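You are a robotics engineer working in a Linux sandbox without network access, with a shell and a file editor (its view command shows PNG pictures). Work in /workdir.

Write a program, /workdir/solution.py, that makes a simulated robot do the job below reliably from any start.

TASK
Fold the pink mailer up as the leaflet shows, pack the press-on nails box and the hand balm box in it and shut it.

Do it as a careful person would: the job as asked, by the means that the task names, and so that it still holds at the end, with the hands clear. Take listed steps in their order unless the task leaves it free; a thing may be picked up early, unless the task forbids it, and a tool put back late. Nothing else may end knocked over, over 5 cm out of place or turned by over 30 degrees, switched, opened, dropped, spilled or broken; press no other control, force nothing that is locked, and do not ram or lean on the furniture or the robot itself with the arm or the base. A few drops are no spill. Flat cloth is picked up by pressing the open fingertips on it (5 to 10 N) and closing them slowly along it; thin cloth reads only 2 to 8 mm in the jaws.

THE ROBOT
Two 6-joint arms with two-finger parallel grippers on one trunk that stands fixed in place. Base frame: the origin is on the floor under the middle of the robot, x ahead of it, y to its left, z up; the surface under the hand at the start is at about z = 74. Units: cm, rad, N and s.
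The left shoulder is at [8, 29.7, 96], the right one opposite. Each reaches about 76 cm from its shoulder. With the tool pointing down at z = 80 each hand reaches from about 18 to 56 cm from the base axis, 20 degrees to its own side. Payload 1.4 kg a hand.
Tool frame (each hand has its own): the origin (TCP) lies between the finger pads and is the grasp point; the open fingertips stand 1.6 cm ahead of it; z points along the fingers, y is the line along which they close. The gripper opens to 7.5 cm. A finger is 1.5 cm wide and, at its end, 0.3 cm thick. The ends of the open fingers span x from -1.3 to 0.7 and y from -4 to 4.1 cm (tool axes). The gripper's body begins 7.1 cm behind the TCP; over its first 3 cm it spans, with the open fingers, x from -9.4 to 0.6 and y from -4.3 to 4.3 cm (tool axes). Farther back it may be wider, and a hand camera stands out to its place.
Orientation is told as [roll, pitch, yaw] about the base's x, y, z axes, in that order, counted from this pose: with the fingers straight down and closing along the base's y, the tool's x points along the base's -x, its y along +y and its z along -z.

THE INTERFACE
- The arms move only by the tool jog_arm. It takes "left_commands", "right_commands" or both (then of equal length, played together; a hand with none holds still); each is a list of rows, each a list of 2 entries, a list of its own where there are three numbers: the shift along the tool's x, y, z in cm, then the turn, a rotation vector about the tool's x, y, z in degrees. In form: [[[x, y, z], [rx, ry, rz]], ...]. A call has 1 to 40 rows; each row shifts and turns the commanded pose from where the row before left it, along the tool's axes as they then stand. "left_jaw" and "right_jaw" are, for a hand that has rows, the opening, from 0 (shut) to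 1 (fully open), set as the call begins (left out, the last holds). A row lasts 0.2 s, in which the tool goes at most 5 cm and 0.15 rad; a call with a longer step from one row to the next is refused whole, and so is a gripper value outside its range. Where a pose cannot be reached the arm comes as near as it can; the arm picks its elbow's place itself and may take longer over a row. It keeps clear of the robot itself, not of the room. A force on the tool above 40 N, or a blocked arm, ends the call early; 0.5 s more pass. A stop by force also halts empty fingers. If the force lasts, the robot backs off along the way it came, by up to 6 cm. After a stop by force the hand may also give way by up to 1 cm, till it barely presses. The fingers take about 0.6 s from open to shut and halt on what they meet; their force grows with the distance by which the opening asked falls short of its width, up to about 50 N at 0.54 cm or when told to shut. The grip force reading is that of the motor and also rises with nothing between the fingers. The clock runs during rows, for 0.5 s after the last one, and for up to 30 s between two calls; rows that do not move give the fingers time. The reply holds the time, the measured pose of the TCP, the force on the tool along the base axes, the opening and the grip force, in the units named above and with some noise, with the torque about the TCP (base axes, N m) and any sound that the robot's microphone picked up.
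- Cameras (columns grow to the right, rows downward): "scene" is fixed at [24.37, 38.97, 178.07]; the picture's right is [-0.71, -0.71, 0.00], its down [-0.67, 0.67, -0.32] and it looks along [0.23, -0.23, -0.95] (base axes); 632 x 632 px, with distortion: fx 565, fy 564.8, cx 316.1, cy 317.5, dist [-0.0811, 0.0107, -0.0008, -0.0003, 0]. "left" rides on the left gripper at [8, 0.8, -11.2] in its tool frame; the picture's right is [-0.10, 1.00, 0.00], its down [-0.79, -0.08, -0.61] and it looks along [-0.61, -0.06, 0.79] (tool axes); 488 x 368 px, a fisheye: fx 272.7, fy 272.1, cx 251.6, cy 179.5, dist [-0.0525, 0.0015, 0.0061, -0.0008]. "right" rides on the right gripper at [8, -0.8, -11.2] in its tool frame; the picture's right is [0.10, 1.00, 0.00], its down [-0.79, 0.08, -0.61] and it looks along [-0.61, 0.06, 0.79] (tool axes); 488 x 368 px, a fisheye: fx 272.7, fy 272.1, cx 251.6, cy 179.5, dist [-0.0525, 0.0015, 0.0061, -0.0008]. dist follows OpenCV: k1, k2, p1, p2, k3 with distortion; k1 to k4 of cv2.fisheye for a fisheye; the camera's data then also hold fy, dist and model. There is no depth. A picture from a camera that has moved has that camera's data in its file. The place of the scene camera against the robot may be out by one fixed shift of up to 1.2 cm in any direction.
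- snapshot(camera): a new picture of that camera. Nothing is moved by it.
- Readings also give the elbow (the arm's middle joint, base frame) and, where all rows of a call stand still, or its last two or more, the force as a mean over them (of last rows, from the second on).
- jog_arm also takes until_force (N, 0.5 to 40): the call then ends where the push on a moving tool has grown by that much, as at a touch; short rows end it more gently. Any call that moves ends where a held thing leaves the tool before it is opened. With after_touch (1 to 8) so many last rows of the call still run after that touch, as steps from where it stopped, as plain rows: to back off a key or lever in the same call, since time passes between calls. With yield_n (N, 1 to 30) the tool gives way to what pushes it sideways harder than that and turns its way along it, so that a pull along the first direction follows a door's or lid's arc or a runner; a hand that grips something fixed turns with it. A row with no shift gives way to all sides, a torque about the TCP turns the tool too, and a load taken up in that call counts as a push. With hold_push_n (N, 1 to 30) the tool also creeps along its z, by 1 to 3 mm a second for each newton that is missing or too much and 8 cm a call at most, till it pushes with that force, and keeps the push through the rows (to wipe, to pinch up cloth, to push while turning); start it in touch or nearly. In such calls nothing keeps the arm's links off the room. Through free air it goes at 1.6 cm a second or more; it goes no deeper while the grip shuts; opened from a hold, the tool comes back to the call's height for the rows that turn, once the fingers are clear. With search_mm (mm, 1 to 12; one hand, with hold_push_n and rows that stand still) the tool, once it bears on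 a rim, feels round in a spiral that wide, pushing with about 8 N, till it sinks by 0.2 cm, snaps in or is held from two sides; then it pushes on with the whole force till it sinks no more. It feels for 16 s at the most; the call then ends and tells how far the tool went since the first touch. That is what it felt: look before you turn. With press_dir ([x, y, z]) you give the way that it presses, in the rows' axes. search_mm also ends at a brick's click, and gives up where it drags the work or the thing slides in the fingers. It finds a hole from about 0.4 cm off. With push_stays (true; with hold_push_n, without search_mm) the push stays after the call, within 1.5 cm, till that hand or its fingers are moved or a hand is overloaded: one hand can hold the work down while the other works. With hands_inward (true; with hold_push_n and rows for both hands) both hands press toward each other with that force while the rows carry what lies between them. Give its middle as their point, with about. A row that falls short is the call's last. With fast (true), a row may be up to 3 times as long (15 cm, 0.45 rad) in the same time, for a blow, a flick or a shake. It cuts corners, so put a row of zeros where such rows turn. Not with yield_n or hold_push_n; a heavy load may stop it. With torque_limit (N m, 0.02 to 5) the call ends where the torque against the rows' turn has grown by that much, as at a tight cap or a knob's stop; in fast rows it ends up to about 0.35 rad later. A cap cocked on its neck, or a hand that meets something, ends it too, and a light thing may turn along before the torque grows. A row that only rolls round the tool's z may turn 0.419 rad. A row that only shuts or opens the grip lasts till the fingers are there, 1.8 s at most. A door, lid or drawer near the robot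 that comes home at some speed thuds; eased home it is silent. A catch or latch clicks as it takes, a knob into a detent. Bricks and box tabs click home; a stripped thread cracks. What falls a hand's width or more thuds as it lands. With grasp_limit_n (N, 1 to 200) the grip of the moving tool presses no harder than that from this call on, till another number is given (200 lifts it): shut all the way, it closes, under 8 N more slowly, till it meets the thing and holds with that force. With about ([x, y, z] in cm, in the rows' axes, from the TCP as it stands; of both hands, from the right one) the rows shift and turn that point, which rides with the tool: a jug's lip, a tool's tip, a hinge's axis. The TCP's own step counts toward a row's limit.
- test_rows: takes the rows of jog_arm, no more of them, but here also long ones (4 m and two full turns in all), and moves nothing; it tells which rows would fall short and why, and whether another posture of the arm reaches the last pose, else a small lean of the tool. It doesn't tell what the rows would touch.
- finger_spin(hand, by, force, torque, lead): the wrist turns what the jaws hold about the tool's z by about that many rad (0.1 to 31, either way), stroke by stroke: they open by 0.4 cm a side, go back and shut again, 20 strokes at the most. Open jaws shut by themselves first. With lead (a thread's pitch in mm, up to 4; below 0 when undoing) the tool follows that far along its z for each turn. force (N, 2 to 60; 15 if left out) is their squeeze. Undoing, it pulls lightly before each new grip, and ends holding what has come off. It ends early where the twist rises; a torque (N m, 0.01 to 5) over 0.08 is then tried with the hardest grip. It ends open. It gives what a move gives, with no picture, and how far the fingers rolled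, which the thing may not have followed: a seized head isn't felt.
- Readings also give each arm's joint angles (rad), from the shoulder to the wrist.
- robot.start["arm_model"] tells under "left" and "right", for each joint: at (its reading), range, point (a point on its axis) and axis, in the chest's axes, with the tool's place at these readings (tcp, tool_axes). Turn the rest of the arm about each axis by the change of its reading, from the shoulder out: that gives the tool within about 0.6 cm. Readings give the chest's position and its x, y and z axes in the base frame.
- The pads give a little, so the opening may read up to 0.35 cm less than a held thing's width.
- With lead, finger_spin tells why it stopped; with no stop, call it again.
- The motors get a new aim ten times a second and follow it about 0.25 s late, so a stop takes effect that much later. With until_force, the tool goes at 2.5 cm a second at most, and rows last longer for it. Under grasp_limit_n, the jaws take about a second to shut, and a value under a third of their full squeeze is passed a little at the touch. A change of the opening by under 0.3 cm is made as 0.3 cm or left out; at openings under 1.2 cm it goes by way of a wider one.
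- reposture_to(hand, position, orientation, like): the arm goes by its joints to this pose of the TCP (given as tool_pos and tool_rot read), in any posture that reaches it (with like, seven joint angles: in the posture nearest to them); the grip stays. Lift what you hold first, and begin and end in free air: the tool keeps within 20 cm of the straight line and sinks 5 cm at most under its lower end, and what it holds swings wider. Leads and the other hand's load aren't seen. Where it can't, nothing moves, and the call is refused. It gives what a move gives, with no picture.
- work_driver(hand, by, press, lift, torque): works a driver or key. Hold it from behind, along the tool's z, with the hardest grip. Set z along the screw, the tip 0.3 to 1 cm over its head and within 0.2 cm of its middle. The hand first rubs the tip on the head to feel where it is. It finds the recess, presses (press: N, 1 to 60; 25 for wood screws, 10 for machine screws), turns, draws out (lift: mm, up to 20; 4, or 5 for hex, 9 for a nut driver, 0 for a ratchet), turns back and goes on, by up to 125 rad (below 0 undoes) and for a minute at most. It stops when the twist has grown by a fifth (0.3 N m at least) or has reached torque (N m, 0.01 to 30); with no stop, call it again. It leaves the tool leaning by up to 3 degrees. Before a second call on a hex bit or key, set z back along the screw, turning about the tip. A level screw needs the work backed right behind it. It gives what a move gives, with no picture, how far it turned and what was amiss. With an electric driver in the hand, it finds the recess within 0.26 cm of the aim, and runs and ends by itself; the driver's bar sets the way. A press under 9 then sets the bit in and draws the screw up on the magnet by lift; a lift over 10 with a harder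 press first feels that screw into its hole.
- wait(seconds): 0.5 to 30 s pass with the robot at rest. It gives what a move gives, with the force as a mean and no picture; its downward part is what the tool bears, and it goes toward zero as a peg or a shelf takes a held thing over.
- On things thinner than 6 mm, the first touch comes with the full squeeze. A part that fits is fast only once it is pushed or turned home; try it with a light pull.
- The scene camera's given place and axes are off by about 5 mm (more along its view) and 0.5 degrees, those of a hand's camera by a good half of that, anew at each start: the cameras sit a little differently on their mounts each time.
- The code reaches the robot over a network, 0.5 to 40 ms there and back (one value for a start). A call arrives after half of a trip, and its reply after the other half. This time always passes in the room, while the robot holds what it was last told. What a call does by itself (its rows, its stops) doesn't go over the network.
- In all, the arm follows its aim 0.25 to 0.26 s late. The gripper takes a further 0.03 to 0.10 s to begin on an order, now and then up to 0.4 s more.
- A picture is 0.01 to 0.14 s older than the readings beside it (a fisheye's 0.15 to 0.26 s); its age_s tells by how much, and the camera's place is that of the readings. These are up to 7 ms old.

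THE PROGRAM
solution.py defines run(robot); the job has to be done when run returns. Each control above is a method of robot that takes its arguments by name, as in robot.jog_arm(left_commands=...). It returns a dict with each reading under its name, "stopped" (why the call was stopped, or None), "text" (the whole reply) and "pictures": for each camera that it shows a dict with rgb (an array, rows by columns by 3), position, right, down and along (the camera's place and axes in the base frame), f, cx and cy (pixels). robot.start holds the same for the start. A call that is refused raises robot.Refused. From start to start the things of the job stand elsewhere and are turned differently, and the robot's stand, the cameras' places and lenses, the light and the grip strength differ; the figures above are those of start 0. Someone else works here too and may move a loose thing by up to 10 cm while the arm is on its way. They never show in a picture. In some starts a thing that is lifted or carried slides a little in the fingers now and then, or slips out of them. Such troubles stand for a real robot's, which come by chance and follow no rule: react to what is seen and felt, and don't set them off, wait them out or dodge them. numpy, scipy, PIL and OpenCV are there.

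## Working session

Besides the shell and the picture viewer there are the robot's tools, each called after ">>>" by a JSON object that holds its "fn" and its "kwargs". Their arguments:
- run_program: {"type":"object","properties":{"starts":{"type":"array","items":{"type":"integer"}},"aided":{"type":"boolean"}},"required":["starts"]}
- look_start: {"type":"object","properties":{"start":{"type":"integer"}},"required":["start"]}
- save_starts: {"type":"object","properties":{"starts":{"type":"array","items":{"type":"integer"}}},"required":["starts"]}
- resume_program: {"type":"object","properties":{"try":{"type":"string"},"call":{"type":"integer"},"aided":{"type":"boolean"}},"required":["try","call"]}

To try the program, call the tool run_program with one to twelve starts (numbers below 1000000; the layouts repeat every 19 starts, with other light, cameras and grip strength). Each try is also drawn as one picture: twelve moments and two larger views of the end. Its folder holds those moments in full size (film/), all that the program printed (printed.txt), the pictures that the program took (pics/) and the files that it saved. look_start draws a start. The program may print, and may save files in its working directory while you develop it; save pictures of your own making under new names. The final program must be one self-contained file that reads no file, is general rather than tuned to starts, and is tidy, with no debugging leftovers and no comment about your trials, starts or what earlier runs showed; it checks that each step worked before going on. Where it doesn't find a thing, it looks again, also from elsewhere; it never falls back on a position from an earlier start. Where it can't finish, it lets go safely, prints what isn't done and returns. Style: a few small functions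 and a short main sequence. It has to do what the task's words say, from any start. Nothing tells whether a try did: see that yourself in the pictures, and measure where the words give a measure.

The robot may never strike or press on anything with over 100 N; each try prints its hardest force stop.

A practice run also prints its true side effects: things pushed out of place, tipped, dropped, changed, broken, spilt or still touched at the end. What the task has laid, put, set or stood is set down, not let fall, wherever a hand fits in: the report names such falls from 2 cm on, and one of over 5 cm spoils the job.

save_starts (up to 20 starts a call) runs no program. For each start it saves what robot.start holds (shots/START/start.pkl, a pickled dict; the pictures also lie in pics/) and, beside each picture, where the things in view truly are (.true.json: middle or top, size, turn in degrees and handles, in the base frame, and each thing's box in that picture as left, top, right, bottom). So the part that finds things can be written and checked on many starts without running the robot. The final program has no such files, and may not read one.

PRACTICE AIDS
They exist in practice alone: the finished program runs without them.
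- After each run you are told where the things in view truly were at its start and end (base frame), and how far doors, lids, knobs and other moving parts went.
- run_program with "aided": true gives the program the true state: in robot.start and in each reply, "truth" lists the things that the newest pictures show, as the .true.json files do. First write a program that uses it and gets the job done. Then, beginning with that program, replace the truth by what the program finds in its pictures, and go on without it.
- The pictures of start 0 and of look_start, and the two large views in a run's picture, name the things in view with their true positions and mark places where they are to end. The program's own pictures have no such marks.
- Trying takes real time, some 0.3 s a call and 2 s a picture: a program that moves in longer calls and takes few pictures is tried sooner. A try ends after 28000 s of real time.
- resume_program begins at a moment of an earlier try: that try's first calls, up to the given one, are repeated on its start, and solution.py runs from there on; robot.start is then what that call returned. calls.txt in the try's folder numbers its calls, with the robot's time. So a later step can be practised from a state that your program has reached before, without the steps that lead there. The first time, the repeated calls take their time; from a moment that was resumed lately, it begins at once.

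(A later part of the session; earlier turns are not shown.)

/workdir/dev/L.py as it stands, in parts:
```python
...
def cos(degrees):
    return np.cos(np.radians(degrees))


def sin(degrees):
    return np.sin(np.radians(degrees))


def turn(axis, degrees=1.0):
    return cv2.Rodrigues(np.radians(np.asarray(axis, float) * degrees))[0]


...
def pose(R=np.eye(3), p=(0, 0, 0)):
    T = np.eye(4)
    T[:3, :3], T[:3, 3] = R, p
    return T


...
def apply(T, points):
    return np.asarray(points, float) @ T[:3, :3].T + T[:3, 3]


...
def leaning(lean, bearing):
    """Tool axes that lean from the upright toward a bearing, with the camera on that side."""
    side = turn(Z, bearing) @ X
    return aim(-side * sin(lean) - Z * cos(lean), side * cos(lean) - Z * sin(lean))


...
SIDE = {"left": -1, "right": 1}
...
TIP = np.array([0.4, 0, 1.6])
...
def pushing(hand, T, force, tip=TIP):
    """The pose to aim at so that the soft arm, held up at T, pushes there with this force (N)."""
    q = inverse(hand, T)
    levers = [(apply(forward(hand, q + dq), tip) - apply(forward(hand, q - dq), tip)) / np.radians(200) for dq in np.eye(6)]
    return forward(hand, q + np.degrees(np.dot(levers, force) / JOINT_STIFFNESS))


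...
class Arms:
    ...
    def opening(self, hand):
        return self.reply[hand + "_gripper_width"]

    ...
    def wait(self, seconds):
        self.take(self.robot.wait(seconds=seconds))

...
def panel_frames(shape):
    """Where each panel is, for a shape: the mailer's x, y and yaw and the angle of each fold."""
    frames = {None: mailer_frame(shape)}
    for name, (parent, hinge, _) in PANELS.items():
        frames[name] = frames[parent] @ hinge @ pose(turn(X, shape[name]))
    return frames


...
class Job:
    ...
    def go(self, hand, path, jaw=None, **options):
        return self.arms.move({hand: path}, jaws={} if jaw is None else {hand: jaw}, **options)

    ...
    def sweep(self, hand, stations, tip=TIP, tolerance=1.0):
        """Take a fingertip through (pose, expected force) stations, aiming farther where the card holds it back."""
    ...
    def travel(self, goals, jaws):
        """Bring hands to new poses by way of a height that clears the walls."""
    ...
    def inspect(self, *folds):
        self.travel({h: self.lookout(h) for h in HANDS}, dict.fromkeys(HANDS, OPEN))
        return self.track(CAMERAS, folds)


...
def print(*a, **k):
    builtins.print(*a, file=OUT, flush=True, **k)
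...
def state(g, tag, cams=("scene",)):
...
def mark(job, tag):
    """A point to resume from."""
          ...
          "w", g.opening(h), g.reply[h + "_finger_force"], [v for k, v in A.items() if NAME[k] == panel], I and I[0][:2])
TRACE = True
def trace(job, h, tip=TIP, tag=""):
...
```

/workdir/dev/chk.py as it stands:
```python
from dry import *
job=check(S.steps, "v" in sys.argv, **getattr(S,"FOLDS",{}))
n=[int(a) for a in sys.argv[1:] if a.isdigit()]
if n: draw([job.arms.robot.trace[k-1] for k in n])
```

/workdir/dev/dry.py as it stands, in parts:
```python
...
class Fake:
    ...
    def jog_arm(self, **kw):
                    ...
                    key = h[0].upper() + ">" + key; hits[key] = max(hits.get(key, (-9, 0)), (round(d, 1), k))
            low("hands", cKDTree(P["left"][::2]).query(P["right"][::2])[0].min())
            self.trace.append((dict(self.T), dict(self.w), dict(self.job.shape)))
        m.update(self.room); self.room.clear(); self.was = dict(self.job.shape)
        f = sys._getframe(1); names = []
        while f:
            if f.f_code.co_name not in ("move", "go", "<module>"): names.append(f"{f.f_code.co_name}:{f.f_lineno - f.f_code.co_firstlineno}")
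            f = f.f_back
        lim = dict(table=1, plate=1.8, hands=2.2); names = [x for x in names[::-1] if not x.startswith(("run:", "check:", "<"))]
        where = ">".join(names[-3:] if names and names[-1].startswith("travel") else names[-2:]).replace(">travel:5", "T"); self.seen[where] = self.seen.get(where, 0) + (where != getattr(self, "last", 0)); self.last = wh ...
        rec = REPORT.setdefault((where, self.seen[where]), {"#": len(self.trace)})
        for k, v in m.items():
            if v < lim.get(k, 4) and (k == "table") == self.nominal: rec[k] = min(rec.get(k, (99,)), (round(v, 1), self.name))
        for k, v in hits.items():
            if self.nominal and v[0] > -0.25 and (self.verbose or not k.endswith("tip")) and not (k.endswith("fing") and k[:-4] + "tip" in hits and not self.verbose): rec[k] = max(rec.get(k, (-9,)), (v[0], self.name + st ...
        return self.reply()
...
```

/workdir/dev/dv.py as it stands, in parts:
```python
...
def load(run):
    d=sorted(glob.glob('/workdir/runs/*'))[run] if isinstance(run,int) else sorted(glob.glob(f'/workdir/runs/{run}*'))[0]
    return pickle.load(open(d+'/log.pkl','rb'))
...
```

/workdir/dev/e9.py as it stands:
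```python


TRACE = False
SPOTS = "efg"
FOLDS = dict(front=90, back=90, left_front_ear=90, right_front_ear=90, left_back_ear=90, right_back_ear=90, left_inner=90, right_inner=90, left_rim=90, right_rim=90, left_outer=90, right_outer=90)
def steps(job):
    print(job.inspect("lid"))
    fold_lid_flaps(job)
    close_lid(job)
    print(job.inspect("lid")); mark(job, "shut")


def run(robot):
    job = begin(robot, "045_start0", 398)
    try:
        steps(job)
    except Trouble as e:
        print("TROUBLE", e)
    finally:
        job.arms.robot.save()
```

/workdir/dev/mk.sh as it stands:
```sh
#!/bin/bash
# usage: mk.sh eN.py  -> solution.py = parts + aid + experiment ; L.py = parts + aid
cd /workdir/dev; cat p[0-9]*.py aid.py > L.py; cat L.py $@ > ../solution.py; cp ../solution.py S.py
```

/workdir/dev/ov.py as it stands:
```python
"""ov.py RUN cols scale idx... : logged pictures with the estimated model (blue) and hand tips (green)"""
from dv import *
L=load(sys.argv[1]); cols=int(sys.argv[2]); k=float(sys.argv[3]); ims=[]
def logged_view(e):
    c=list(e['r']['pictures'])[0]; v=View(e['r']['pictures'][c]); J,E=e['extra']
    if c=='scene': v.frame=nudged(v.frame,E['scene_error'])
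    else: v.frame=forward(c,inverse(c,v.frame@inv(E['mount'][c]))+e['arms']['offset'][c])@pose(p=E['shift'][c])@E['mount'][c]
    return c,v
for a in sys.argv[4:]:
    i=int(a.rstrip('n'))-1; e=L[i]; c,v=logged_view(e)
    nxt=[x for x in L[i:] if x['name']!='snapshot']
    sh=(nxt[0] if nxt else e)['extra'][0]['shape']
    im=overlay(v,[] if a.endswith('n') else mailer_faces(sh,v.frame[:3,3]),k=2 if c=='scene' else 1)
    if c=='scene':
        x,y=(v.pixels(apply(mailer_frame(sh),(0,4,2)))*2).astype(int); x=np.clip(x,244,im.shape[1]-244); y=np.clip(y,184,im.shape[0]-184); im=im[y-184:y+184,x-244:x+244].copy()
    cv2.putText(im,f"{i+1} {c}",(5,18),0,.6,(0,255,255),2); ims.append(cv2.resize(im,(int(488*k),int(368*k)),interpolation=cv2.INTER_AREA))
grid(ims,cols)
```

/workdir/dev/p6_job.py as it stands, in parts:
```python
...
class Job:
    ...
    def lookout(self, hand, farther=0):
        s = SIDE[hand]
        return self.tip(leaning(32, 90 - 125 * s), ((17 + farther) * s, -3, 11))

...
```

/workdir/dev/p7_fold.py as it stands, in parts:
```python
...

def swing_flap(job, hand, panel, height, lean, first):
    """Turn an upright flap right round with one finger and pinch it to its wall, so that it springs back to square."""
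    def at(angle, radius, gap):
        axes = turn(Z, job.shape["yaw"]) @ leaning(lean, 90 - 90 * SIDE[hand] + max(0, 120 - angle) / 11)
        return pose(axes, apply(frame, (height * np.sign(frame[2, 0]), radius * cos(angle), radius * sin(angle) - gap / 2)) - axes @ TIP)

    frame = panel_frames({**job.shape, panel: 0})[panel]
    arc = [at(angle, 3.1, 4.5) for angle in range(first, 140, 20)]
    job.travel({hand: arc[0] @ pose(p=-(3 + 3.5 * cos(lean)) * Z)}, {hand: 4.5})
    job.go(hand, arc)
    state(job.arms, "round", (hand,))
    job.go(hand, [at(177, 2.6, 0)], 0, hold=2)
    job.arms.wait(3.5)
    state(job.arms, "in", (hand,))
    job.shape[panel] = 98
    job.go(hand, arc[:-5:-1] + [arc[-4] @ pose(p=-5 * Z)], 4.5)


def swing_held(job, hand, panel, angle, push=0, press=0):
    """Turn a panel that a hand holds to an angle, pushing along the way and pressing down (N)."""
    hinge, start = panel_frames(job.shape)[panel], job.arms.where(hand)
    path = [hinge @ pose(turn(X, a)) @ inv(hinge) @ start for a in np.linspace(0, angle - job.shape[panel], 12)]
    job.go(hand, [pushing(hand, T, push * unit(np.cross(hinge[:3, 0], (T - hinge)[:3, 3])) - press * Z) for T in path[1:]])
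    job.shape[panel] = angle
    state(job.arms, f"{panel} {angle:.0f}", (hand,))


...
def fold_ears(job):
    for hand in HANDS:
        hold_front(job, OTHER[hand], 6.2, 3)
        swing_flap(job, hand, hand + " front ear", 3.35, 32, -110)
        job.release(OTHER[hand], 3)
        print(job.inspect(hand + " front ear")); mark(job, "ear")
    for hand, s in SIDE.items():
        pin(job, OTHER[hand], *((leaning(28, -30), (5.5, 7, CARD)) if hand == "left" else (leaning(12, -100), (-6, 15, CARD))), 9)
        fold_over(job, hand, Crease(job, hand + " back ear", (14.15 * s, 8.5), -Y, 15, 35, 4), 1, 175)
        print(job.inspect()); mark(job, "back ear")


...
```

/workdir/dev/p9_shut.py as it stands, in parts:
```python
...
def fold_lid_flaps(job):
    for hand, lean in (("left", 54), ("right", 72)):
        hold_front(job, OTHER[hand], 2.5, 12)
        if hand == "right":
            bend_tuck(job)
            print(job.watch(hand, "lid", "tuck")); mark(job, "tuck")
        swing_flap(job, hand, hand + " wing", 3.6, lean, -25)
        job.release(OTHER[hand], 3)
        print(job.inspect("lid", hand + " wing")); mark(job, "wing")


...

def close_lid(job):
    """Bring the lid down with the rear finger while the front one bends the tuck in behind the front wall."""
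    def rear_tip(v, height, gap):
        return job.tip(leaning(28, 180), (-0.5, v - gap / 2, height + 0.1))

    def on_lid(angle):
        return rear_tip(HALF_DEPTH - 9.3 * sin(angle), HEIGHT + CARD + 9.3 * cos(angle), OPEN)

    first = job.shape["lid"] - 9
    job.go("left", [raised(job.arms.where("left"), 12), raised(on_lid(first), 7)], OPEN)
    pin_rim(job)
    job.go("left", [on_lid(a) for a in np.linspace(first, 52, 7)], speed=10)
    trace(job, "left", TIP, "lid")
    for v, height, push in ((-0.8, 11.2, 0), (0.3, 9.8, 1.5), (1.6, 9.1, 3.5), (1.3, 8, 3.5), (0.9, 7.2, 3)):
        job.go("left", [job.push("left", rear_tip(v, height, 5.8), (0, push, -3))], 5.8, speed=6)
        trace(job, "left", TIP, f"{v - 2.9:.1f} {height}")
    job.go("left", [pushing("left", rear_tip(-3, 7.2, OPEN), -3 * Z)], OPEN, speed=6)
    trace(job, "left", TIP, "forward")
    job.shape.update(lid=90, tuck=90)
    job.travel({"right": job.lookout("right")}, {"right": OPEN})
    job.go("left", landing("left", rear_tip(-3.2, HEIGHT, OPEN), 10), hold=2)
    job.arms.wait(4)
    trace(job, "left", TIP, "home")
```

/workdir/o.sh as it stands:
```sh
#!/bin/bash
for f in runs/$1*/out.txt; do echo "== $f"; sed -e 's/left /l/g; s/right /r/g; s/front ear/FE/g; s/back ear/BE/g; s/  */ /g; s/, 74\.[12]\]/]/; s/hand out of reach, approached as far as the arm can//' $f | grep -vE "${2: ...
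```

>>> {"fn": "resume_program", "kwargs": {"try": "045_start0", "call": 398, "aided": true}}

```text
start 0: the program ran to its end; ended at 575 s after 95 calls; force stops 0; side effects: none; picture: runs/046_start0/film.png
truly, at the start (base frame, cm): pink mailer middle [34.7, 26.0, 74.1], turned -59.0 degrees; press-on nails box middle [57.0, -14.2, 75.6], turned 16.0 degrees; pink mailer inside top [35.0, 26.2, 74.3], turned -59.0 degrees; hand balm box middle [54.5, -5.2, 75.6], turned 16.0 degrees; guest towel middle [28.6, -39.0, 76.1], its own corners [[24.2, -34.2, 74.3], [30.2, -40.5, 74.6], [36.5, -49.0, 74.6], [33.8, -28.4, 74.5]], 35% lying open; pink mailer front wall middle [27.3, 21.7, 74.1], turned to 0.0 degrees (shut 90.0, open 0.0); pink mailer back wall middle [42.1, 30.4, 74.1], turned to -0.0 degrees (shut 90.0, open 0.0); pink mailer right outer wall middle [40.9, 15.5, 74.1], turned to -0.0 degrees (shut 90.0, open 0.0); pink mailer right front ear middle [33.3, 11.8, 74.1], turned to -0.0 degrees (shut 90.0, open 0.0); pink mailer right back ear middle [47.8, 20.4, 74.1], turned to 0.0 degrees (shut 90.0, open 0.0); pink mailer left outer wall middle [28.4, 36.6, 74.1], turned to -0.0 degrees (shut 90.0, open 0.0); pink mailer right wall top middle [42.6, 12.7, 74.1], turned to 0.0 degrees (shut 90.0, open 0.0); pink mailer left front ear middle [21.6, 31.6, 74.1], turned to -0.0 degrees (shut 90.0, open 0.0); pink mailer left back ear middle [36.1, 40.2, 74.1], turned to 0.0 degrees (shut 90.0, open 0.0); pink mailer left wall top middle [26.8, 39.3, 74.1], turned to 0.0 degrees (shut 90.0, open 0.0); pink mailer right inner wall middle [44.2, 10.0, 74.1], turned to 0.0 degrees (shut 90.0, open 0.0)
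truly, at the end (base frame, cm): pink mailer middle [32.3, 14.1, 74.1], turned -67.0 degrees; press-on nails box middle [32.3, 14.5, 75.1], turned 112.0 degrees; pink mailer inside top [32.7, 14.2, 74.3], turned -67.0 degrees; hand balm box middle [32.8, 15.2, 76.8], turned 110.0 degrees; pink mailer left lid wing middle [33.6, 25.9, 85.5], turned to 4.8 degrees (shut 90.0, open 0.0); pink mailer right wall top middle [35.9, 5.8, 80.0], turned to 81.7 degrees (shut 90.0, open 0.0); pink mailer left wall top middle [28.8, 22.4, 80.0], turned to 82.1 degrees (shut 90.0, open 0.0); pink mailer right lid wing middle [42.0, 7.0, 85.5], turned to -1.0 degrees (shut 90.0, open 0.0); pink mailer right outer wall middle [36.1, 5.5, 77.1], turned to 89.6 degrees (shut 90.0, open 0.0); pink mailer right inner wall middle [35.8, 6.2, 77.2], turned to 97.5 degrees (shut 90.0, open 0.0); pink mailer left outer wall middle [28.6, 22.7, 77.1], turned to 89.6 degrees (shut 90.0, open 0.0); pink mailer left inner wall middle [28.9, 22.0, 77.2], turned to 97.1 degrees (shut 90.0, open 0.0); pink mailer front wall middle [27.2, 11.8, 77.0], turned to 89.9 degrees (shut 90.0, open 0.0); pink mailer lid middle [37.8, 16.5, 85.4], turned to -1.5 degrees (shut 90.0, open 0.0); pink mailer tuck flap middle [38.1, 16.6, 93.5], turned to -0.1 degrees (shut 90.0, open 0.0); pink mailer back wall middle [37.6, 16.4, 77.1], turned to 89.1 degrees (shut 90.0, open 0.0)
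truly, parts that move: pink mailer front wall turns from 90 (shut) to 0 (open) degrees: 0 at the start, 0 to 91.3 on the way, 89.9 at the end; pink mailer back wall turns from 90 (shut) to 0 (open) degrees: -0 at the start, -0 to 91.3 on the way, 89.1 at the end; pink mailer right outer wall turns from 90 (shut) to 0 (open) degrees: -0 at the start, -0 to 90.3 on the way, 89.6 at the end; pink mailer right front ear turns from 90 (shut) to 0 (open) degrees: -0 at the start, -0 to 89.9 on the way, 89.5 at the end; pink mailer right back ear turns from 90 (shut) to 0 (open) degrees: 0 at the start, 0 to 89.8 on the way, 89.5 at the end; pink mailer left outer wall turns from 90 (shut) to 0 (open) degrees: -0 at the start, -0 to 90.4 on the way, 89.6 at the end; pink mailer right wall top turns from 90 (shut) to 0 (open) degrees: 0 at the start, 0 to 81.7 on the way, 81.7 at the end; pink mailer left front ear turns from 90 (shut) to 0 (open) degrees: -0 at the start, -0 to 90 on the way, 89.5 at the end
```

```bash
cd /workdir && ./o.sh 046
```

```text
== runs/046_start0/out.txt
0.9472527472527472
## 411 t=477.4 round ([34.1, 15.1, 74.3], -90.0, 1) F=91 B=91 Ro=90 Lo=90 Rt=82 Lt=82 Ri=98 Li=97 lid=10 Lw=16
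## 414 t=482.7 in ([34.4, 14.9], -92.0, 0) F=90 B=91 Ro=90 Lo=90 Rt=82 Lt=82 Ri=98 Li=97 RF=90 lid=6 Lw=12
0.6408450704225352
@@ 423 t=490.9 wing | est 31.2 15.1 -72.1 Lw=126 Rt=90 lid=-9 | true ([31.8, 15.4], -72.0, 0) F=91 Ro=90 Lo=90 Rt=82 Lt=82 Ri=98 Li=97 RF=90 RB=90 lid=1 Lw=5 T=-1
## 432 t=503.9 gripped 0.0 ([31.8, 14.0], -72.0, 0) F=90 B=91 Ro=90 Lo=90 Rt=82 Lt=82 Ri=98 RB=90 lid=1 Lw=5
## 434 t=506.6 twisted ([31.8, 14.0], -72.0, 0) F=90 B=91 Ro=90 Lo=90 Rt=82 Lt=82 Ri=98 RB=90 lid=9 Lw=5 T=3
## 437 t=512.0 pressed ([31.8, 14.1], -72.0, 0) F=90 B=91 Ro=90 Lo=90 Rt=82 Lt=82 Ri=98 Li=97 lid=4 Lw=5 T=5
0.7088607594936709
@@ 442 t=518.3 tuck | est 31.0 13.8 -71.5 B=90 Lw=126 Rt=90 T=15 | true ([31.8, 14.1], -72.0, 0) F=90 B=91 Ro=90 Lo=90 Rt=82 Lt=82 Ri=98 Li=97 RB=90 lid=-1 Lw=5 T=1
## 446 t=525.4 round ([31.8, 14.1], -72.0, 1) F=91 B=91 Ro=90 Lo=90 Rt=82 Lt=82 Ri=98 Li=97 RB=90 lid=7 Lw=5 Rw=20 T=1
## 449 t=530.6 in ([31.8, 14.1], -72.0, 0) F=91 B=91 Ro=90 Lo=90 Rt=82 Lt=82 Ri=98 Li=97 RB=90 lid=4 Lw=5 Rw=14 T=1
0.7454954954954955
@@ 458 t=539.2 wing | est 30.6 13.6 -74.0 Rt=90 Lw=126 T=15 B=90 | true ([31.3, 13.8], -74.0, 0) F=90 B=91 Ro=90 Lo=90 Rt=82 Lt=82 Ri=98 Li=97 RB=90 lid=1 Lw=5 Rw=6 T=1
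0.578125
@@ 463 t=547.7 over rim | est 31.8 14.6 -71.5 Rt=90 T=15 B=90 Lw=126 | true ([31.4, 13.9], -72.0, 1) F=90 B=90 Ro=90 Rt=82 Lt=82 Ri=98 Li=97 RF=90 lid=-1 Lw=5 Rw=2 T=1
 . 465 r [12.7 -2.9 0.4] pinned RF=90 Ro=90 Ri=98 Rt=82 F=90 Rw=-3 lid=-2 B=89 Lw=5 Lt=82 Li=97 (32.0, 13.8, 74.1, -66.0, 0)
 . 467 l [-0.4 -5.5 12.4] lid RB=90 Rw=-1 (32.1, 13.8, 74.1, -65.0, 0)
 . 469 l [-1.2 -4.2 10.8] -3.7 11.2 Lo=90 
 . 471 l [-1. -2.3 9.7] -2.6 9.8 
 . 473 l [-0.5 0.5 9.4] -1.3 9.1 (32.2, 14.0, 74.2, -66.0, 0)
 . 475 l [-0.6 0.2 8.3] -1.6 8 (32.3, 14.1, 74.1, -67.0, 0)
 . 477 l [-0.8 -0.7 7.3] -2.0 7.2 LB=90 
 . 479 l [-1.3 -7.3 7.1] forward 
!! call 483 None [('l', "row 6 (row 6: the arm would meet the robot's body; short by 0.8 cm and 0.035 rad)")]
 . 486 l [-3. -8.6 4.5] home 
!! call 487 None [('l', "row 1 (row 1: the arm would meet the robot's body; short by 0.3 cm and 0.017 rad)")]
0.7059925093632958
@@ 493 t=575.1 shut | est 31.8 13.9 -67.2 Lw=126 Rt=90 T=90 B=90 | true ([32.3, 14.1], -67.0, 0) F=90 B=89 Ro=90 Lo=90 Rt=82 Lt=82 Ri=98 Li=97 RF=90 RB=90 LB=90 lid=-2 Lw=5 Rw=-1
```

```bash
cd /workdir/dev && python3 ov.py 046_start0 3 0.85 399 400 401 411 414n 421 422 423 463
```

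```text
Traceback (most recent call last):
  File "/workdir/dev/ov.py", line 10, in <module>
    i=int(a.rstrip('n'))-1; e=L[i]; c,v=logged_view(e)
                                        ~~~~~~~~~~~^^^
  File "/workdir/dev/ov.py", line 5, in logged_view
    c=list(e['r']['pictures'])[0]; v=View(e['r']['pictures'][c]); J,E=e['extra']
      ~~~~~~~~~~~~~~~~~~~~~~~~^^^
IndexError: list index out of range
```

View /workdir/v/a.png

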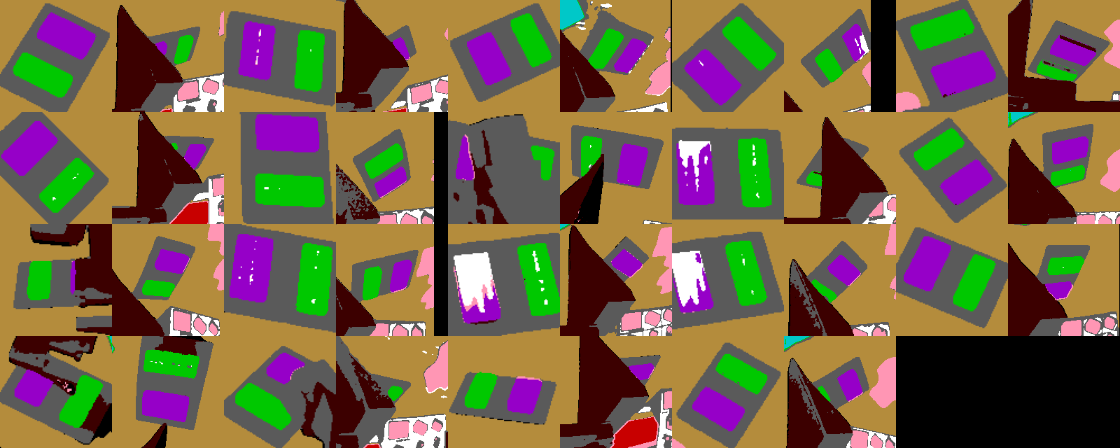

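```bash
cd /workdir/dev && python3 - <<'E'
s=open('ov.py').read()
s=s.replace("e=L[i]; c,v","i=next(j for j in range(i,len(L)) if L[j]['name']=='snapshot'); e=L[i]; c,v")
open('ov.py','w').write(s)
E
python3 ov.py 046_start0 3 0.85 401 402 403 411 414n 421 422 423 463
```

```text
(no output)
```

View /workdir/v/a.png

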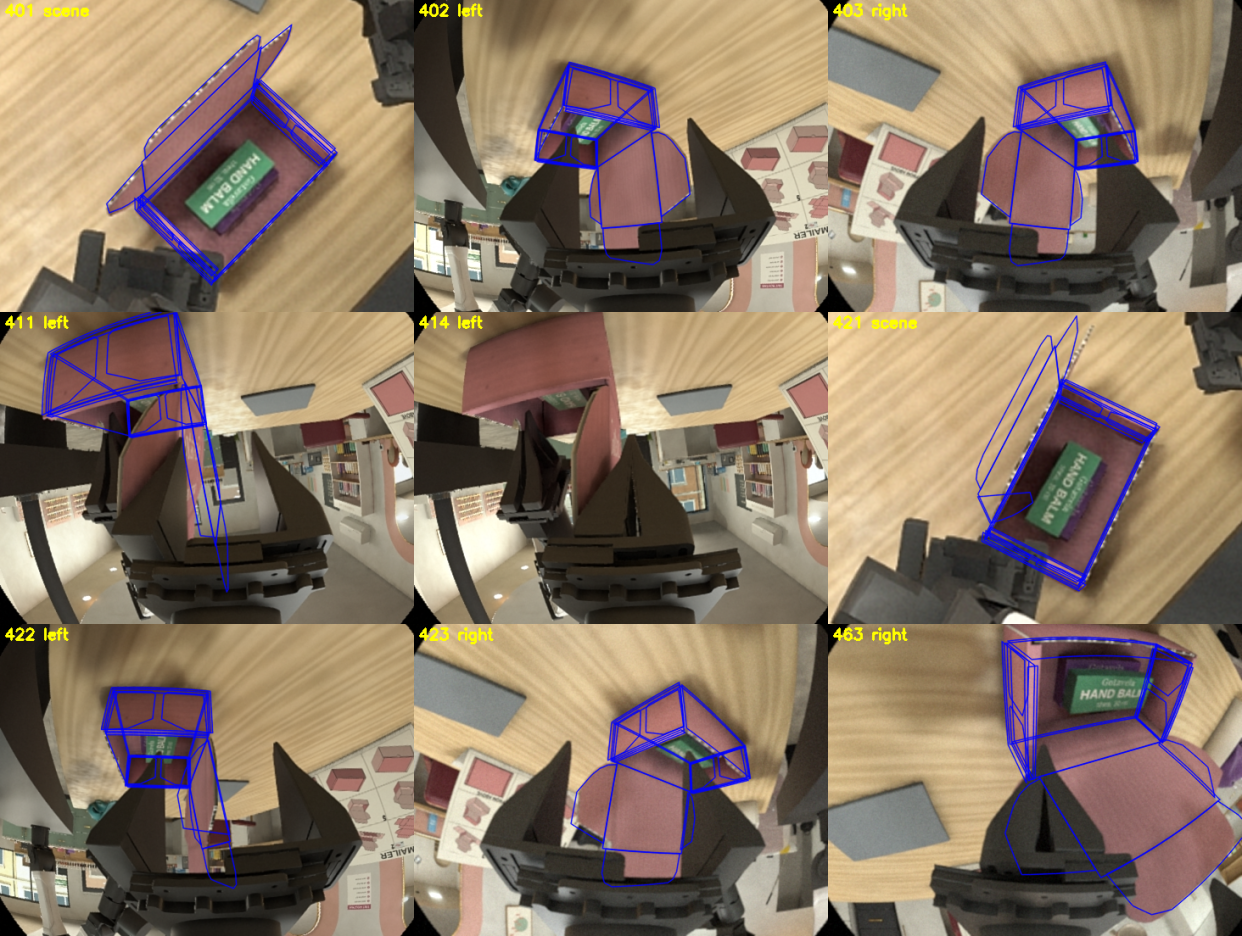

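```bash
cd /workdir/dev && python3 - <<'E'
s=open('p7_fold.py').read()
a=s.index('def swing_flap'); b=s.index('def swing_held')
s=s[:a]+'''def swing_flap(job, hand, panel, height, lean, first, force):
    """Turn an upright flap right round with one finger and pinch it to its wall, so that it springs back to square."""
    def at(angle, radius, gap):
        axes = turn(Z, job.shape["yaw"]) @ leaning(lean, 90 - 90 * SIDE[hand] + max(0, 120 - angle) / 11)
        return pose(axes, apply(frame, (height * np.sign(frame[2, 0]), radius * cos(angle), radius * sin(angle) - gap / 2)) - axes @ TIP)

    frame = panel_frames({**job.shape, panel: 0})[panel]
    arc = [(at(a, 3.2, 4.5), force * frame[:3, :3] @ turn(X, a) @ Z) for a in np.linspace(first, 135, (135 - first) // 22)[1:]]
    job.travel({hand: at(first, 3.2, 4.5) @ pose(p=-(3 + 3.5 * cos(lean)) * Z)}, {hand: 4.5})
    job.go(hand, [at(first, 3.2, 4.5)])
    job.sweep(hand, arc)
    state(job.arms, "round", (hand,))
    job.go(hand, [pushing(hand, at(177, 2.6, 0), -force * frame[:3, 1])], 0, hold=2)
    job.arms.wait(3.5)
    state(job.arms, f"in {job.arms.opening(hand)}", (hand,))
    job.shape[panel] = 98
    job.go(hand, [at(a, 3.2, 4.5) for a in (130, 110, 90, 70)] + [at(70, 3.2, 4.5) @ pose(p=-5 * Z)], 4.5)


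'''+s[b:]
s=s.replace('3.35, 32, -110)','3.35, 32, -110, 1)')
open('p7_fold.py','w').write(s)
s=open('p9_shut.py').read()
s=s.replace('3.6, lean, -25)','2, lean, -25, 3.2)')
open('p9_shut.py','w').write(s)
s=open('e9.py').read()
s=s.replace('TRACE = False','TRACE = True').replace('''    close_lid(job)
    print(job.inspect("lid")); mark(job, "shut")
''','')
open('e9.py','w').write(s)
E
./mk.sh e9.py && python3 chk.py
```

```text
#26 fold_lid_flaps:6>swing_flap:9(1) L>left wing:fing=2.3g1
#27 swing_flap:10>sweep:5(1) L>tuck:body=0.1g0 L>left wing:body=0.5g0
#35 fold_lid_flaps:6>swing_flap:12(1) L>tuck:fing=2.3g2 L>tuck:body=0.4g2 L>left wing:fing=2.3g2 L>left wing:body=0.8g2
#41 fold_lid_flaps:6>swing_flap:16(1) L>tuck:body=-0.1g0
#134 swing_flap:10>sweep:5(2) R>right wing:body=0.0g0
#142 fold_lid_flaps:6>swing_flap:12(2) R>right wing:fing=2.4g2 R>right wing:body=0.4g2
time 71
```

```bash
cd /workdir/dev && sed -i 's/2, lean, -25, 3.2)/2.4, lean, -40, 3.2)/; s/("left", 54), ("right", 72)/("left", 57), ("right", 68)/' p9_shut.py && ./mk.sh e9.py && python3 chk.py
```

```text
#26 fold_lid_flaps:6>swing_flap:9(1) L>left wing:fing=1.8g1
#27 swing_flap:10>sweep:5(1) L>left wing:body=0.2g0
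#35 fold_lid_flaps:6>swing_flap:12(1) L>tuck:fing=1.7g2 L>left wing:fing=2.3g2 L>left wing:body=0.5g2
#41 fold_lid_flaps:6>swing_flap:16(1) lJ6=0.3g
#136 swing_flap:10>sweep:5(2) R>right wing:body=0.1g0
#144 fold_lid_flaps:6>swing_flap:12(2) R>right wing:fing=2.4g2 R>right wing:body=0.4g2
time 71
```

```bash
cd /workdir/dev && sed -i 's/2.4, lean, -40, 3.2)/2.4, lean, -50, 3.2)/' p9_shut.py && ./mk.sh e9.py
```

```text
(no output)
```

>>> {"fn": "resume_program", "kwargs": {"try": "045_start0", "call": 398, "aided": true}}

```text
start 0: the program ran to its end; ended at 558 s after 109 calls; force stops 0; side effects: order box right dust is still touched; order box right side is still touched; picture: runs/047_start0/film.png
truly, at the start (base frame, cm): pink mailer middle [34.7, 26.0, 74.1], turned -59.0 degrees; press-on nails box middle [57.0, -14.2, 75.6], turned 16.0 degrees; pink mailer inside top [35.0, 26.2, 74.3], turned -59.0 degrees; hand balm box middle [54.5, -5.2, 75.6], turned 16.0 degrees; guest towel middle [28.6, -39.0, 76.1], its own corners [[24.2, -34.2, 74.3], [30.2, -40.5, 74.6], [36.5, -49.0, 74.6], [33.8, -28.4, 74.5]], 35% lying open; pink mailer front wall middle [27.3, 21.7, 74.1], turned to 0.0 degrees (shut 90.0, open 0.0); pink mailer back wall middle [42.1, 30.4, 74.1], turned to -0.0 degrees (shut 90.0, open 0.0); pink mailer right outer wall middle [40.9, 15.5, 74.1], turned to -0.0 degrees (shut 90.0, open 0.0); pink mailer right front ear middle [33.3, 11.8, 74.1], turned to -0.0 degrees (shut 90.0, open 0.0); pink mailer right back ear middle [47.8, 20.4, 74.1], turned to 0.0 degrees (shut 90.0, open 0.0); pink mailer left outer wall middle [28.4, 36.6, 74.1], turned to -0.0 degrees (shut 90.0, open 0.0); pink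 mailer right wall top middle [42.6, 12.7, 74.1], turned to 0.0 degrees (shut 90.0, open 0.0); pink mailer left front ear middle [21.6, 31.6, 74.1], turned to -0.0 degrees (shut 90.0, open 0.0); pink mailer left back ear middle [36.1, 40.2, 74.1], turned to 0.0 degrees (shut 90.0, open 0.0); pink mailer left wall top middle [26.8, 39.3, 74.1], turned to 0.0 degrees (shut 90.0, open 0.0); pink mailer right inner wall middle [44.2, 10.0, 74.1], turned to 0.0 degrees (shut 90.0, open 0.0)
truly, at the end (base frame, cm): pink mailer middle [22.5, 1.5, 74.1], turned -95.0 degrees; press-on nails box middle [23.7, 2.1, 75.1], turned 82.0 degrees; pink mailer inside top [22.9, 1.5, 74.3], turned -95.0 degrees; hand balm box middle [24.1, 2.2, 76.8], turned 78.0 degrees; pink mailer right lid wing middle [25.8, -9.1, 85.4], turned to 6.3 degrees (shut 90.0, open 0.0); pink mailer left lid wing middle [27.6, 11.5, 85.4], turned to 2.9 degrees (shut 90.0, open 0.0); pink mailer left wall top middle [23.3, 10.5, 80.0], turned to 83.8 degrees (shut 90.0, open 0.0); pink mailer right wall top middle [21.8, -7.5, 80.0], turned to 82.0 degrees (shut 90.0, open 0.0); pink mailer left outer wall middle [23.3, 10.9, 77.1], turned to 89.6 degrees (shut 90.0, open 0.0); pink mailer left inner wall middle [23.2, 10.1, 77.2], turned to 95.5 degrees (shut 90.0, open 0.0); pink mailer right outer wall middle [21.8, -7.8, 77.1], turned to 89.6 degrees (shut 90.0, open 0.0); pink mailer right inner wall middle [21.8, -7.1, 77.2], turned to 97.2 degrees (shut 90.0, open 0.0); pink mailer lid middle [26.9, 1.2, 85.3], turned to 11.3 degrees (shut 90.0, open 0.0); pink mailer tuck flap middle [25.1, 1.3, 93.1], turned to 1.2 degrees (shut 90.0, open 0.0); pink mailer back wall middle [28.1, 1.1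, 77.1], turned to 91.0 degrees (shut 90.0, open 0.0); pink mailer front wall middle [16.9, 2.0, 77.0], turned to 90.3 degrees (shut 90.0, open 0.0)
truly, parts that move: pink mailer front wall turns from 90 (shut) to 0 (open) degrees: 0 at the start, 0 to 91.3 on the way, 90.3 at the end; pink mailer back wall turns from 90 (shut) to 0 (open) degrees: -0 at the start, -0 to 91.3 on the way, 91 at the end; pink mailer right outer wall turns from 90 (shut) to 0 (open) degrees: -0 at the start, -0 to 89.6 on the way, 89.6 at the end; pink mailer right front ear turns from 90 (shut) to 0 (open) degrees: -0 at the start, -0 to 89.8 on the way, 89.7 at the end; pink mailer right back ear turns from 90 (shut) to 0 (open) degrees: 0 at the start, 0 to 89.5 on the way, 89.5 at the end; pink mailer left outer wall turns from 90 (shut) to 0 (open) degrees: -0 at the start, -0 to 89.7 on the way, 89.6 at the end; pink mailer right wall top turns from 90 (shut) to 0 (open) degrees: 0 at the start, 0 to 82 on the way, 82 at the end; pink mailer left front ear turns from 90 (shut) to 0 (open) degrees: -0 at the start, -0 to 89.5 on the way, 89.5 at the end
```

```bash
cd /workdir && ./o.sh 047 | sed -E 's/ (F|B|Ro|Lo|RF|RB|LF|LB)=(89|90|91)//g; s/ (Rt|Lt)=82//g; s/ (Ri|Li)=9[78]//g'
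```

```text
== runs/047_start0/out.txt
0.9389140271493213
 . 412 l [-11.1 8.2 7.9] lead=[0. 0. 0.] miss=[ 1.1 -0. 0.3] Lw=9 lid=4 (34.0, 15.3, 74.2, -89.0, 1)
 . 414 l [-11.1 8.7 8. ] lead=[ 0.8 -0. 0.2] miss=[0.6 0. 0.2] Lw=4 
 . 416 l [-11.2 7.6 8.3] lead=[1.2 0. 0.3] miss=[ 0.2 0.2 -0.1] Lw=9 (34.0, 15.3, 74.3, -89.0, 1)
 . 418 l [-10.7 6.8 8.5] lead=[1.4 0.2 0.3] miss=[-0.3 0.3 -0.1] Lw=14 lid=6 (34.0, 15.3, 74.3, -89.0, 2)
 . 420 l [-10.3 6.6 8.8] lead=[1.1 0.4 0.2] miss=[-1.2 -0.3 -0.5] Lw=18 (34.0, 15.3, 74.4, -89.0, 2)
 . 422 l [-10.2 6.5 8.8] lead=[ 0.3 0.2 -0.1] miss=[-1.1 -0.2 -0.4] lid=8 
 . 424 l [-9.2 6.7 8.9] lead=[-0.4 0. -0.4] miss=[-1.8 -0.6 -0.5] lid=12 (34.0, 15.2, 74.4, -89.0, 2)
 . 426 l [-9. 6.5 8.9] lead=[-1.7 -0.4 -0.7] miss=[-1.6 -0.4 -0.5] lid=16 
 . 428 l [-7.3 6.7 8.9] lead=[-2.9 -0.6 -1.1] miss=[-1.7 -0.1 -0.5] lid=19 (33.9, 15.1, 74.3, -90.0, 2)
 . 430 l [-7.2 6.5 8.9] lead=[-4.1 -0.7 -1.5] miss=[-1.6 -0.1 -0.5] Lw=16 lid=23 
 . 432 l [-6.6 6.6 8.8] lead=[-5. -0.8 -1.5] miss=[-0.9 -0.6 -0.4] lid=25 (33.9, 15.1, 74.3, -90.0, 1)
 . 434 l [-6.5 6.6 8.7] lead=[-5. -1.2 -1.5] miss=[-0.8 -0.5 -0.4] (33.8, 15.0, 74.3, -90.0, 1)
## 435 t=486.2 round ([33.8, 15.0, 74.3], -90.0, 1) Lt=83 Li=96 lid=25 Lw=16
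## 438 t=491.7 in 0.0 ([33.8, 15.0], -90.0, 1) Lt=84 Li=95 lid=13 Lw=13
!! call 439 None [('l', 'row 6 (row 6: joint 6 at its end (1 is at the shoulder); short by 1.3 cm and 0.017 rad)')]
0.8870523415977961
@@ 448 t=500.8 wing | est 31.2 15.1 -75.7 Lw=33 Rt=90 | true ([31.9, 15.5], -75.0, 0) Lt=84 Li=95 lid=9 Lw=7
## 457 t=513.5 gripped 0.0 ([28.9, 0.9, 74.3], -58.0, 1) Lt=84 lid=2 Lw=-9 T=-1
## 459 t=516.5 twisted ([26.9, 1.1], -69.0, 0) Lt=84 lid=4 Lw=-3
## 462 t=521.8 pressed ([26.8, 1.1], -69.0, 0) Lt=84 lid=2 Lw=-1 T=-14
0.635593220338983
@@ 467 t=527.7 tuck | est 24.3 3.8 -76.5 Rw=0 Lw=33 lid=33 Rt=90 T=66 | true ([25.5, 1.5], -77.0, 0) Lt=84 Li=95 lid=4 Lw=2 Rw=12 T=1
!! call 468 None [('r', 'row 9 (row 9: joint 6 at its end (1 is at the shoulder); short by 0.3 cm and 0.07 rad)')]
!! call 470 None [('r', 'row 1 (row 1: joint 6 at its end (1 is at the shoulder); short by 0.5 cm and 0.07 rad)')]
 . 474 r [11.6 6.4 9.2] lead=[0. 0. 0.] miss=[0.8 0.6 0.7] Rw=2 Lw=6 Lt=84 Li=95 lid=4 (24.9, 1.6, 74.2, -80.0, 0)
 . 476 r [11.4 6.6 9.5] lead=[0.6 0.5 0.5] miss=[0.7 0.4 0.4] 
 . 478 r [11.2 6.2 9.2] lead=[1. 0.8 0.8] miss=[-0. -0.2 -0.1] (24.8, 1.6, 74.2, -80.0, 0)
 . 480 r [10.8 5.5 8.9] lead=[1. 0.6 0.7] miss=[-0.5 -0.4 -0.5] Lw=9 (24.3, 1.8, 74.1, -83.0, 0)
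 . 482 r [9.5 4.6 8.3] lead=[0.6 0.4 0.3] miss=[-0.5 -0.6 -0.6] Rw=6 Lw=12 (23.6, 2.1, 74.1, -87.0, 0)
 . 484 r [8.3 4.2 8.1] lead=[ 0.3 -0. -0.1] miss=[-0.5 -0.5 -0.6] Lw=16 (23.0, 2.3, 74.1, -90.0, 0)
 . 486 r [6.8 4.6 8.3] lead=[-0.1 -0.4 -0.5] miss=[-0.8 -0.6 -0.7] Rw=2 Lw=18 (22.6, 2.5, 74.1, -92.0, 0)
 . 488 r [6.9 4.2 7.9] lead=[-0.6 -0.8 -1. ] miss=[-0.4 -0.3 -0.4] (22.4, 2.6, 74.1, -93.0, 0)
 . 490 r [6.2 4.7 8.1] lead=[-0.9 -1. -1.3] miss=[-0.4 0.2 -0.1] (22.4, 2.7, 74.2, -94.0, 0)
## 491 t=541.8 round ([22.4, 2.7], -94.0, 0) Lt=84 lid=3 Lw=19 Rw=2 T=1
## 494 t=547.1 in 0.0 ([23.0, 2.3], -90.0, 0) Lt=84 lid=3 Lw=15 Rw=2 T=1
!! call 499 None [('l', "row 4 (row 4: the arm would meet the robot's body; short by 0.6 cm and 0.035 rad)")]
!! call 502 None [('l', "row 1 (row 1: the arm would meet the robot's body; short by 1.5 cm and 0.07 rad)")]
0.515358361774744
@@ 507 t=557.6 wing | est 21.7 1.6 -94.6 Rw=138 Lw=33 lid=0 T=66 | true ([22.5, 1.5], -95.0, 0) Lt=84 Li=96 lid=11 Lw=3 Rw=6 T=1
```

```bash
cd /workdir/dev && python3 - <<'E'
s=open('p7_fold.py').read()
a=s.index('def swing_flap'); b=s.index('def swing_held')
s=s[:a]+'''def swing_flap(job, hand, panel, heights, lean, first, force):
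    """Turn an upright flap right round with one finger and pinch it to its wall, so that it springs back to square."""
    def at(angle, gap=4.5):
        radius, height = 3.3 + 0.8 * cos(angle), np.interp(angle, (60, 150), heights)
        axes = turn(Z, job.shape["yaw"]) @ leaning(lean, 90 - 90 * SIDE[hand] + (180 - angle) / 14)
        return pose(axes, apply(frame, (height * np.sign(frame[2, 0]), radius * cos(angle), radius * sin(angle) - gap / 2)) - axes @ TIP)

    frame = panel_frames({**job.shape, panel: 0})[panel]
    job.travel({hand: at(first) @ pose(p=-(3 + 3.5 * cos(lean)) * Z)}, {hand: 4.5})
    job.go(hand, [at(first)])
    job.sweep(hand, [(at(a), force * frame[:3, :3] @ turn(X, a) @ Z) for a in range(135, first + 30, -22)[::-1]], tolerance=0.8)
    state(job.arms, "round", (hand,))
    job.go(hand, [pushing(hand, at(177), -force * frame[:3, 1] / 2) @ pose(p=0 * Z) if 0 else at(177, 0)], 0, hold=2)
    job.arms.wait(3.5)
    state(job.arms, f"in {job.arms.opening(hand)}", (hand,))
    job.shape[panel] = 98
    job.go(hand, [at(a) for a in (130, 110, 90, 70)] + [at(70) @ pose(p=-5 * Z)], 4.5)


'''.replace("pushing(hand, at(177), -force * frame[:3, 1] / 2) @ pose(p=0 * Z) if 0 else ","")+s[b:]
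s=s.replace('3.35, 32, -110, 1)','(3.35, 3.35), 32, -110, 1)')
open('p7_fold.py','w').write(s)
s=open('p9_shut.py').read()
s=s.replace('2.4, lean, -50, 3.2)','(1.5, 2.4), lean, -50, 3.2)')
open('p9_shut.py','w').write(s)
E
./mk.sh e9.py && python3 chk.py; python3 - <<'E'
import pickle
L=pickle.load(open('/workdir/runs/047_start0/log.pkl','rb'))
print({h:v.round(1) for h,v in L[-1]['arms']['offset'].items()})
for i in range(436,458): print(i+1,L[i]['tag'],L[i]['name'],L[i]['r'].get('left_tool_pos'),L[i]['r'].get('right_tool_pos'),[(t['centre'],t['yaw']) for t in L[i]['r'].get('truth') or [] if t['name']=='pink mailer'])
E
```

```text
#26 fold_lid_flaps:6>swing_flap:9(1) L>left wing:fing=1.1g1
#28 swing_flap:10>sweep:5(1) L>left wing:fing=1.4g0 L>left wing:body=0.2g0
#38 fold_lid_flaps:6>swing_flap:12(1) L>tuck:fing=1.7g2 L>left wing:fing=2.4g2 L>left wing:body=0.4g2
#148 fold_lid_flaps:6>swing_flap:12(2) R>right wing:fing=2.4f2 R>right wing:body=0.3g2
time 74
{'left': array([ 0. ,  0.1, -0.1,  1.4,  0.2,  5.3]), 'right': array([0.4, 0.2, 0.4, 1. , 1.3, 1.9])}
437 steps>fold_lid_flaps>swing_flap wait [40.27, 21.23, 84.12] [27.56, 12.12, 79.21] [([33.8, 15.0, 74.2], -90.0)]
438 in 0.0 snapshot None None [([33.8, 15.0, 74.2], -90.0)]
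439 steps>fold_lid_flaps>swing_flap jog_arm [39.53, 28.29, 86.07] [27.43, 12.19, 79.18] [([33.5, 15.3, 74.2], -88.0)]
440 steps>fold_lid_flaps>swing_flap reposture_to [39.6, 28.25, 86.07] [27.43, 12.19, 79.18] [([33.5, 15.3, 74.2], -88.0)]
441 steps>fold_lid_flaps>release jog_arm [39.59, 28.26, 86.06] [27.59, 12.41, 79.52] [([33.5, 15.3, 74.1], -88.0)]
442 steps>fold_lid_flaps>release jog_arm [39.59, 28.26, 86.06] [27.6, 12.41, 79.54] [([33.5, 15.3, 74.1], -88.0)]
443 steps>fold_lid_flaps>inspect jog_arm [39.6, 28.25, 86.06] [27.66, 12.49, 84.7] [([33.5, 15.3, 74.1], -87.0)]
444 steps>fold_lid_flaps>inspect jog_arm [30.99, 32.77, 86.8] [30.59, -2.06, 87.07] [([31.9, 15.5, 74.1], -75.0)]
445 steps>fold_lid_flaps>inspect jog_arm [30.94, 32.78, 86.83] [30.6, -2.07, 87.06] [([31.9, 15.5, 74.1], -75.0)]
446 steps>fold_lid_flaps>inspect snapshot None None [([31.9, 15.5, 74.1], -75.0)]
447 steps>fold_lid_flaps>inspect snapshot None None [([31.9, 15.5, 74.1], -75.0)]
448 steps>fold_lid_flaps>inspect snapshot None None [([31.9, 15.5, 74.1], -75.0)]
449 steps>fold_lid_flaps>hold_front jog_arm [25.81, 16.89, 84.01] [30.74, -2.18, 87.06] [([31.2, 3.6, 74.2], -60.0)]
450 steps>fold_lid_flaps>hold_front jog_arm [26.03, 16.32, 79.69] [30.79, -2.21, 87.06] [([31.2, 3.1, 74.2], -57.0)]
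451 steps>fold_lid_flaps>hold_front jog_arm [27.28, 16.39, 80.01] [30.97, -2.27, 87.15] [([29.8, 1.0, 74.2], -54.0)]
452 steps>fold_lid_flaps>hold_front jog_arm [27.14, 16.65, 79.89] [30.97, -2.27, 87.15] [([29.7, 1.0, 74.2], -54.0)]
453 steps>fold_lid_flaps>bend_tuck jog_arm [27.06, 16.63, 79.82] [38.25, 1.16, 98.69] [([29.3, 0.9, 74.3], -56.0)]
454 steps>fold_lid_flaps>bend_tuck jog_arm [27.06, 16.63, 79.82] [38.34, 1.2, 98.66] [([29.2, 0.9, 74.3], -57.0)]
455 steps>fold_lid_flaps>bend_tuck jog_arm [27.05, 16.65, 79.81] [36.94, 10.58, 96.8] [([29.0, 0.9, 74.3], -58.0)]
456 steps>fold_lid_flaps>bend_tuck jog_arm [27.04, 16.65, 79.81] [36.63, 10.93, 95.82] [([28.9, 0.9, 74.3], -58.0)]
457 gripped 0.0 snapshot None None [([28.9, 0.9, 74.3], -58.0)]
458 steps>fold_lid_flaps>bend_tuck jog_arm [27.03, 16.64, 79.8] [37.09, 10.8, 99.39] [([26.9, 1.1, 74.2], -69.0)]
```

```bash
cd /workdir/dev && sed -i 's/((17 + farther) \* s, -3, 11)/((17 + farther) * s, -5.5, 11)/' p6_job.py && sed -i 's/lim = dict(table=1, plate=1.8, hands=2.2)/lim = dict(table=1, plate=1.8, hands=2.2, lJ6=11, rJ6=11, lJ4=8, rJ4=8)/' dry.py && sed -i 's/FOLDS = dict(front/FOLDS = dict(lid=7, front/' e9.py && ./mk.sh e9.py && python3 chk.py
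```

```text
#28 swing_flap:10>sweep:5(1) L>left wing:fing=0.6g0 L>left wing:body=0.1g0
#38 fold_lid_flaps:6>swing_flap:12(1) L>tuck:fing=1.6g2 L>left wing:fing=2.4g2
#44 fold_lid_flaps:6>swing_flap:16(1) lJ6=3.9g
#105 fold_lid_flaps:4>bend_tuck:14(1) rJ4=6.4g
#150 fold_lid_flaps:6>swing_flap:12(2) R>right wing:fing=2.4g2
time 74
```

```bash
cd /workdir/dev && sed -i 's/(180 - angle) \/ 14/(180 - angle) \/ 14 * (angle < 0) + 12 * sin(max(angle, 0))/' p7_fold.py && sed -i 's/(180 - angle) \/ 14 \* (angle < 0) + 12 \* sin(max(angle, 0))/np.interp(angle, (-110, 0, 120, 177), (21, 11, 9, 2))/' p7_fold.py && sed -i 's/(1.5, 2.4), lean/(1.5, 2.6), lean/; s/("left", 57)/("left", 56)/' p9_shut.py && ./mk.sh e9.py && python3 chk.py
```

```text
#26 fold_lid_flaps:6>swing_flap:9(1) L>left wing:fing=-0.2f1
#28 swing_flap:10>sweep:5(1) L>left wing:fing=0.6g0
#38 fold_lid_flaps:6>swing_flap:12(1) L>tuck:fing=1.8g2 L>left wing:fing=2.3g2
#44 fold_lid_flaps:6>swing_flap:16(1) lJ6=8.2g
#105 fold_lid_flaps:4>bend_tuck:14(1) rJ4=6.4g
#140 swing_flap:10>sweep:5(2) R>right wing:fing=-0.1g0
#150 fold_lid_flaps:6>swing_flap:12(2) R>right wing:fing=2.4g2 R>right wing:body=0.2g2
time 74
```

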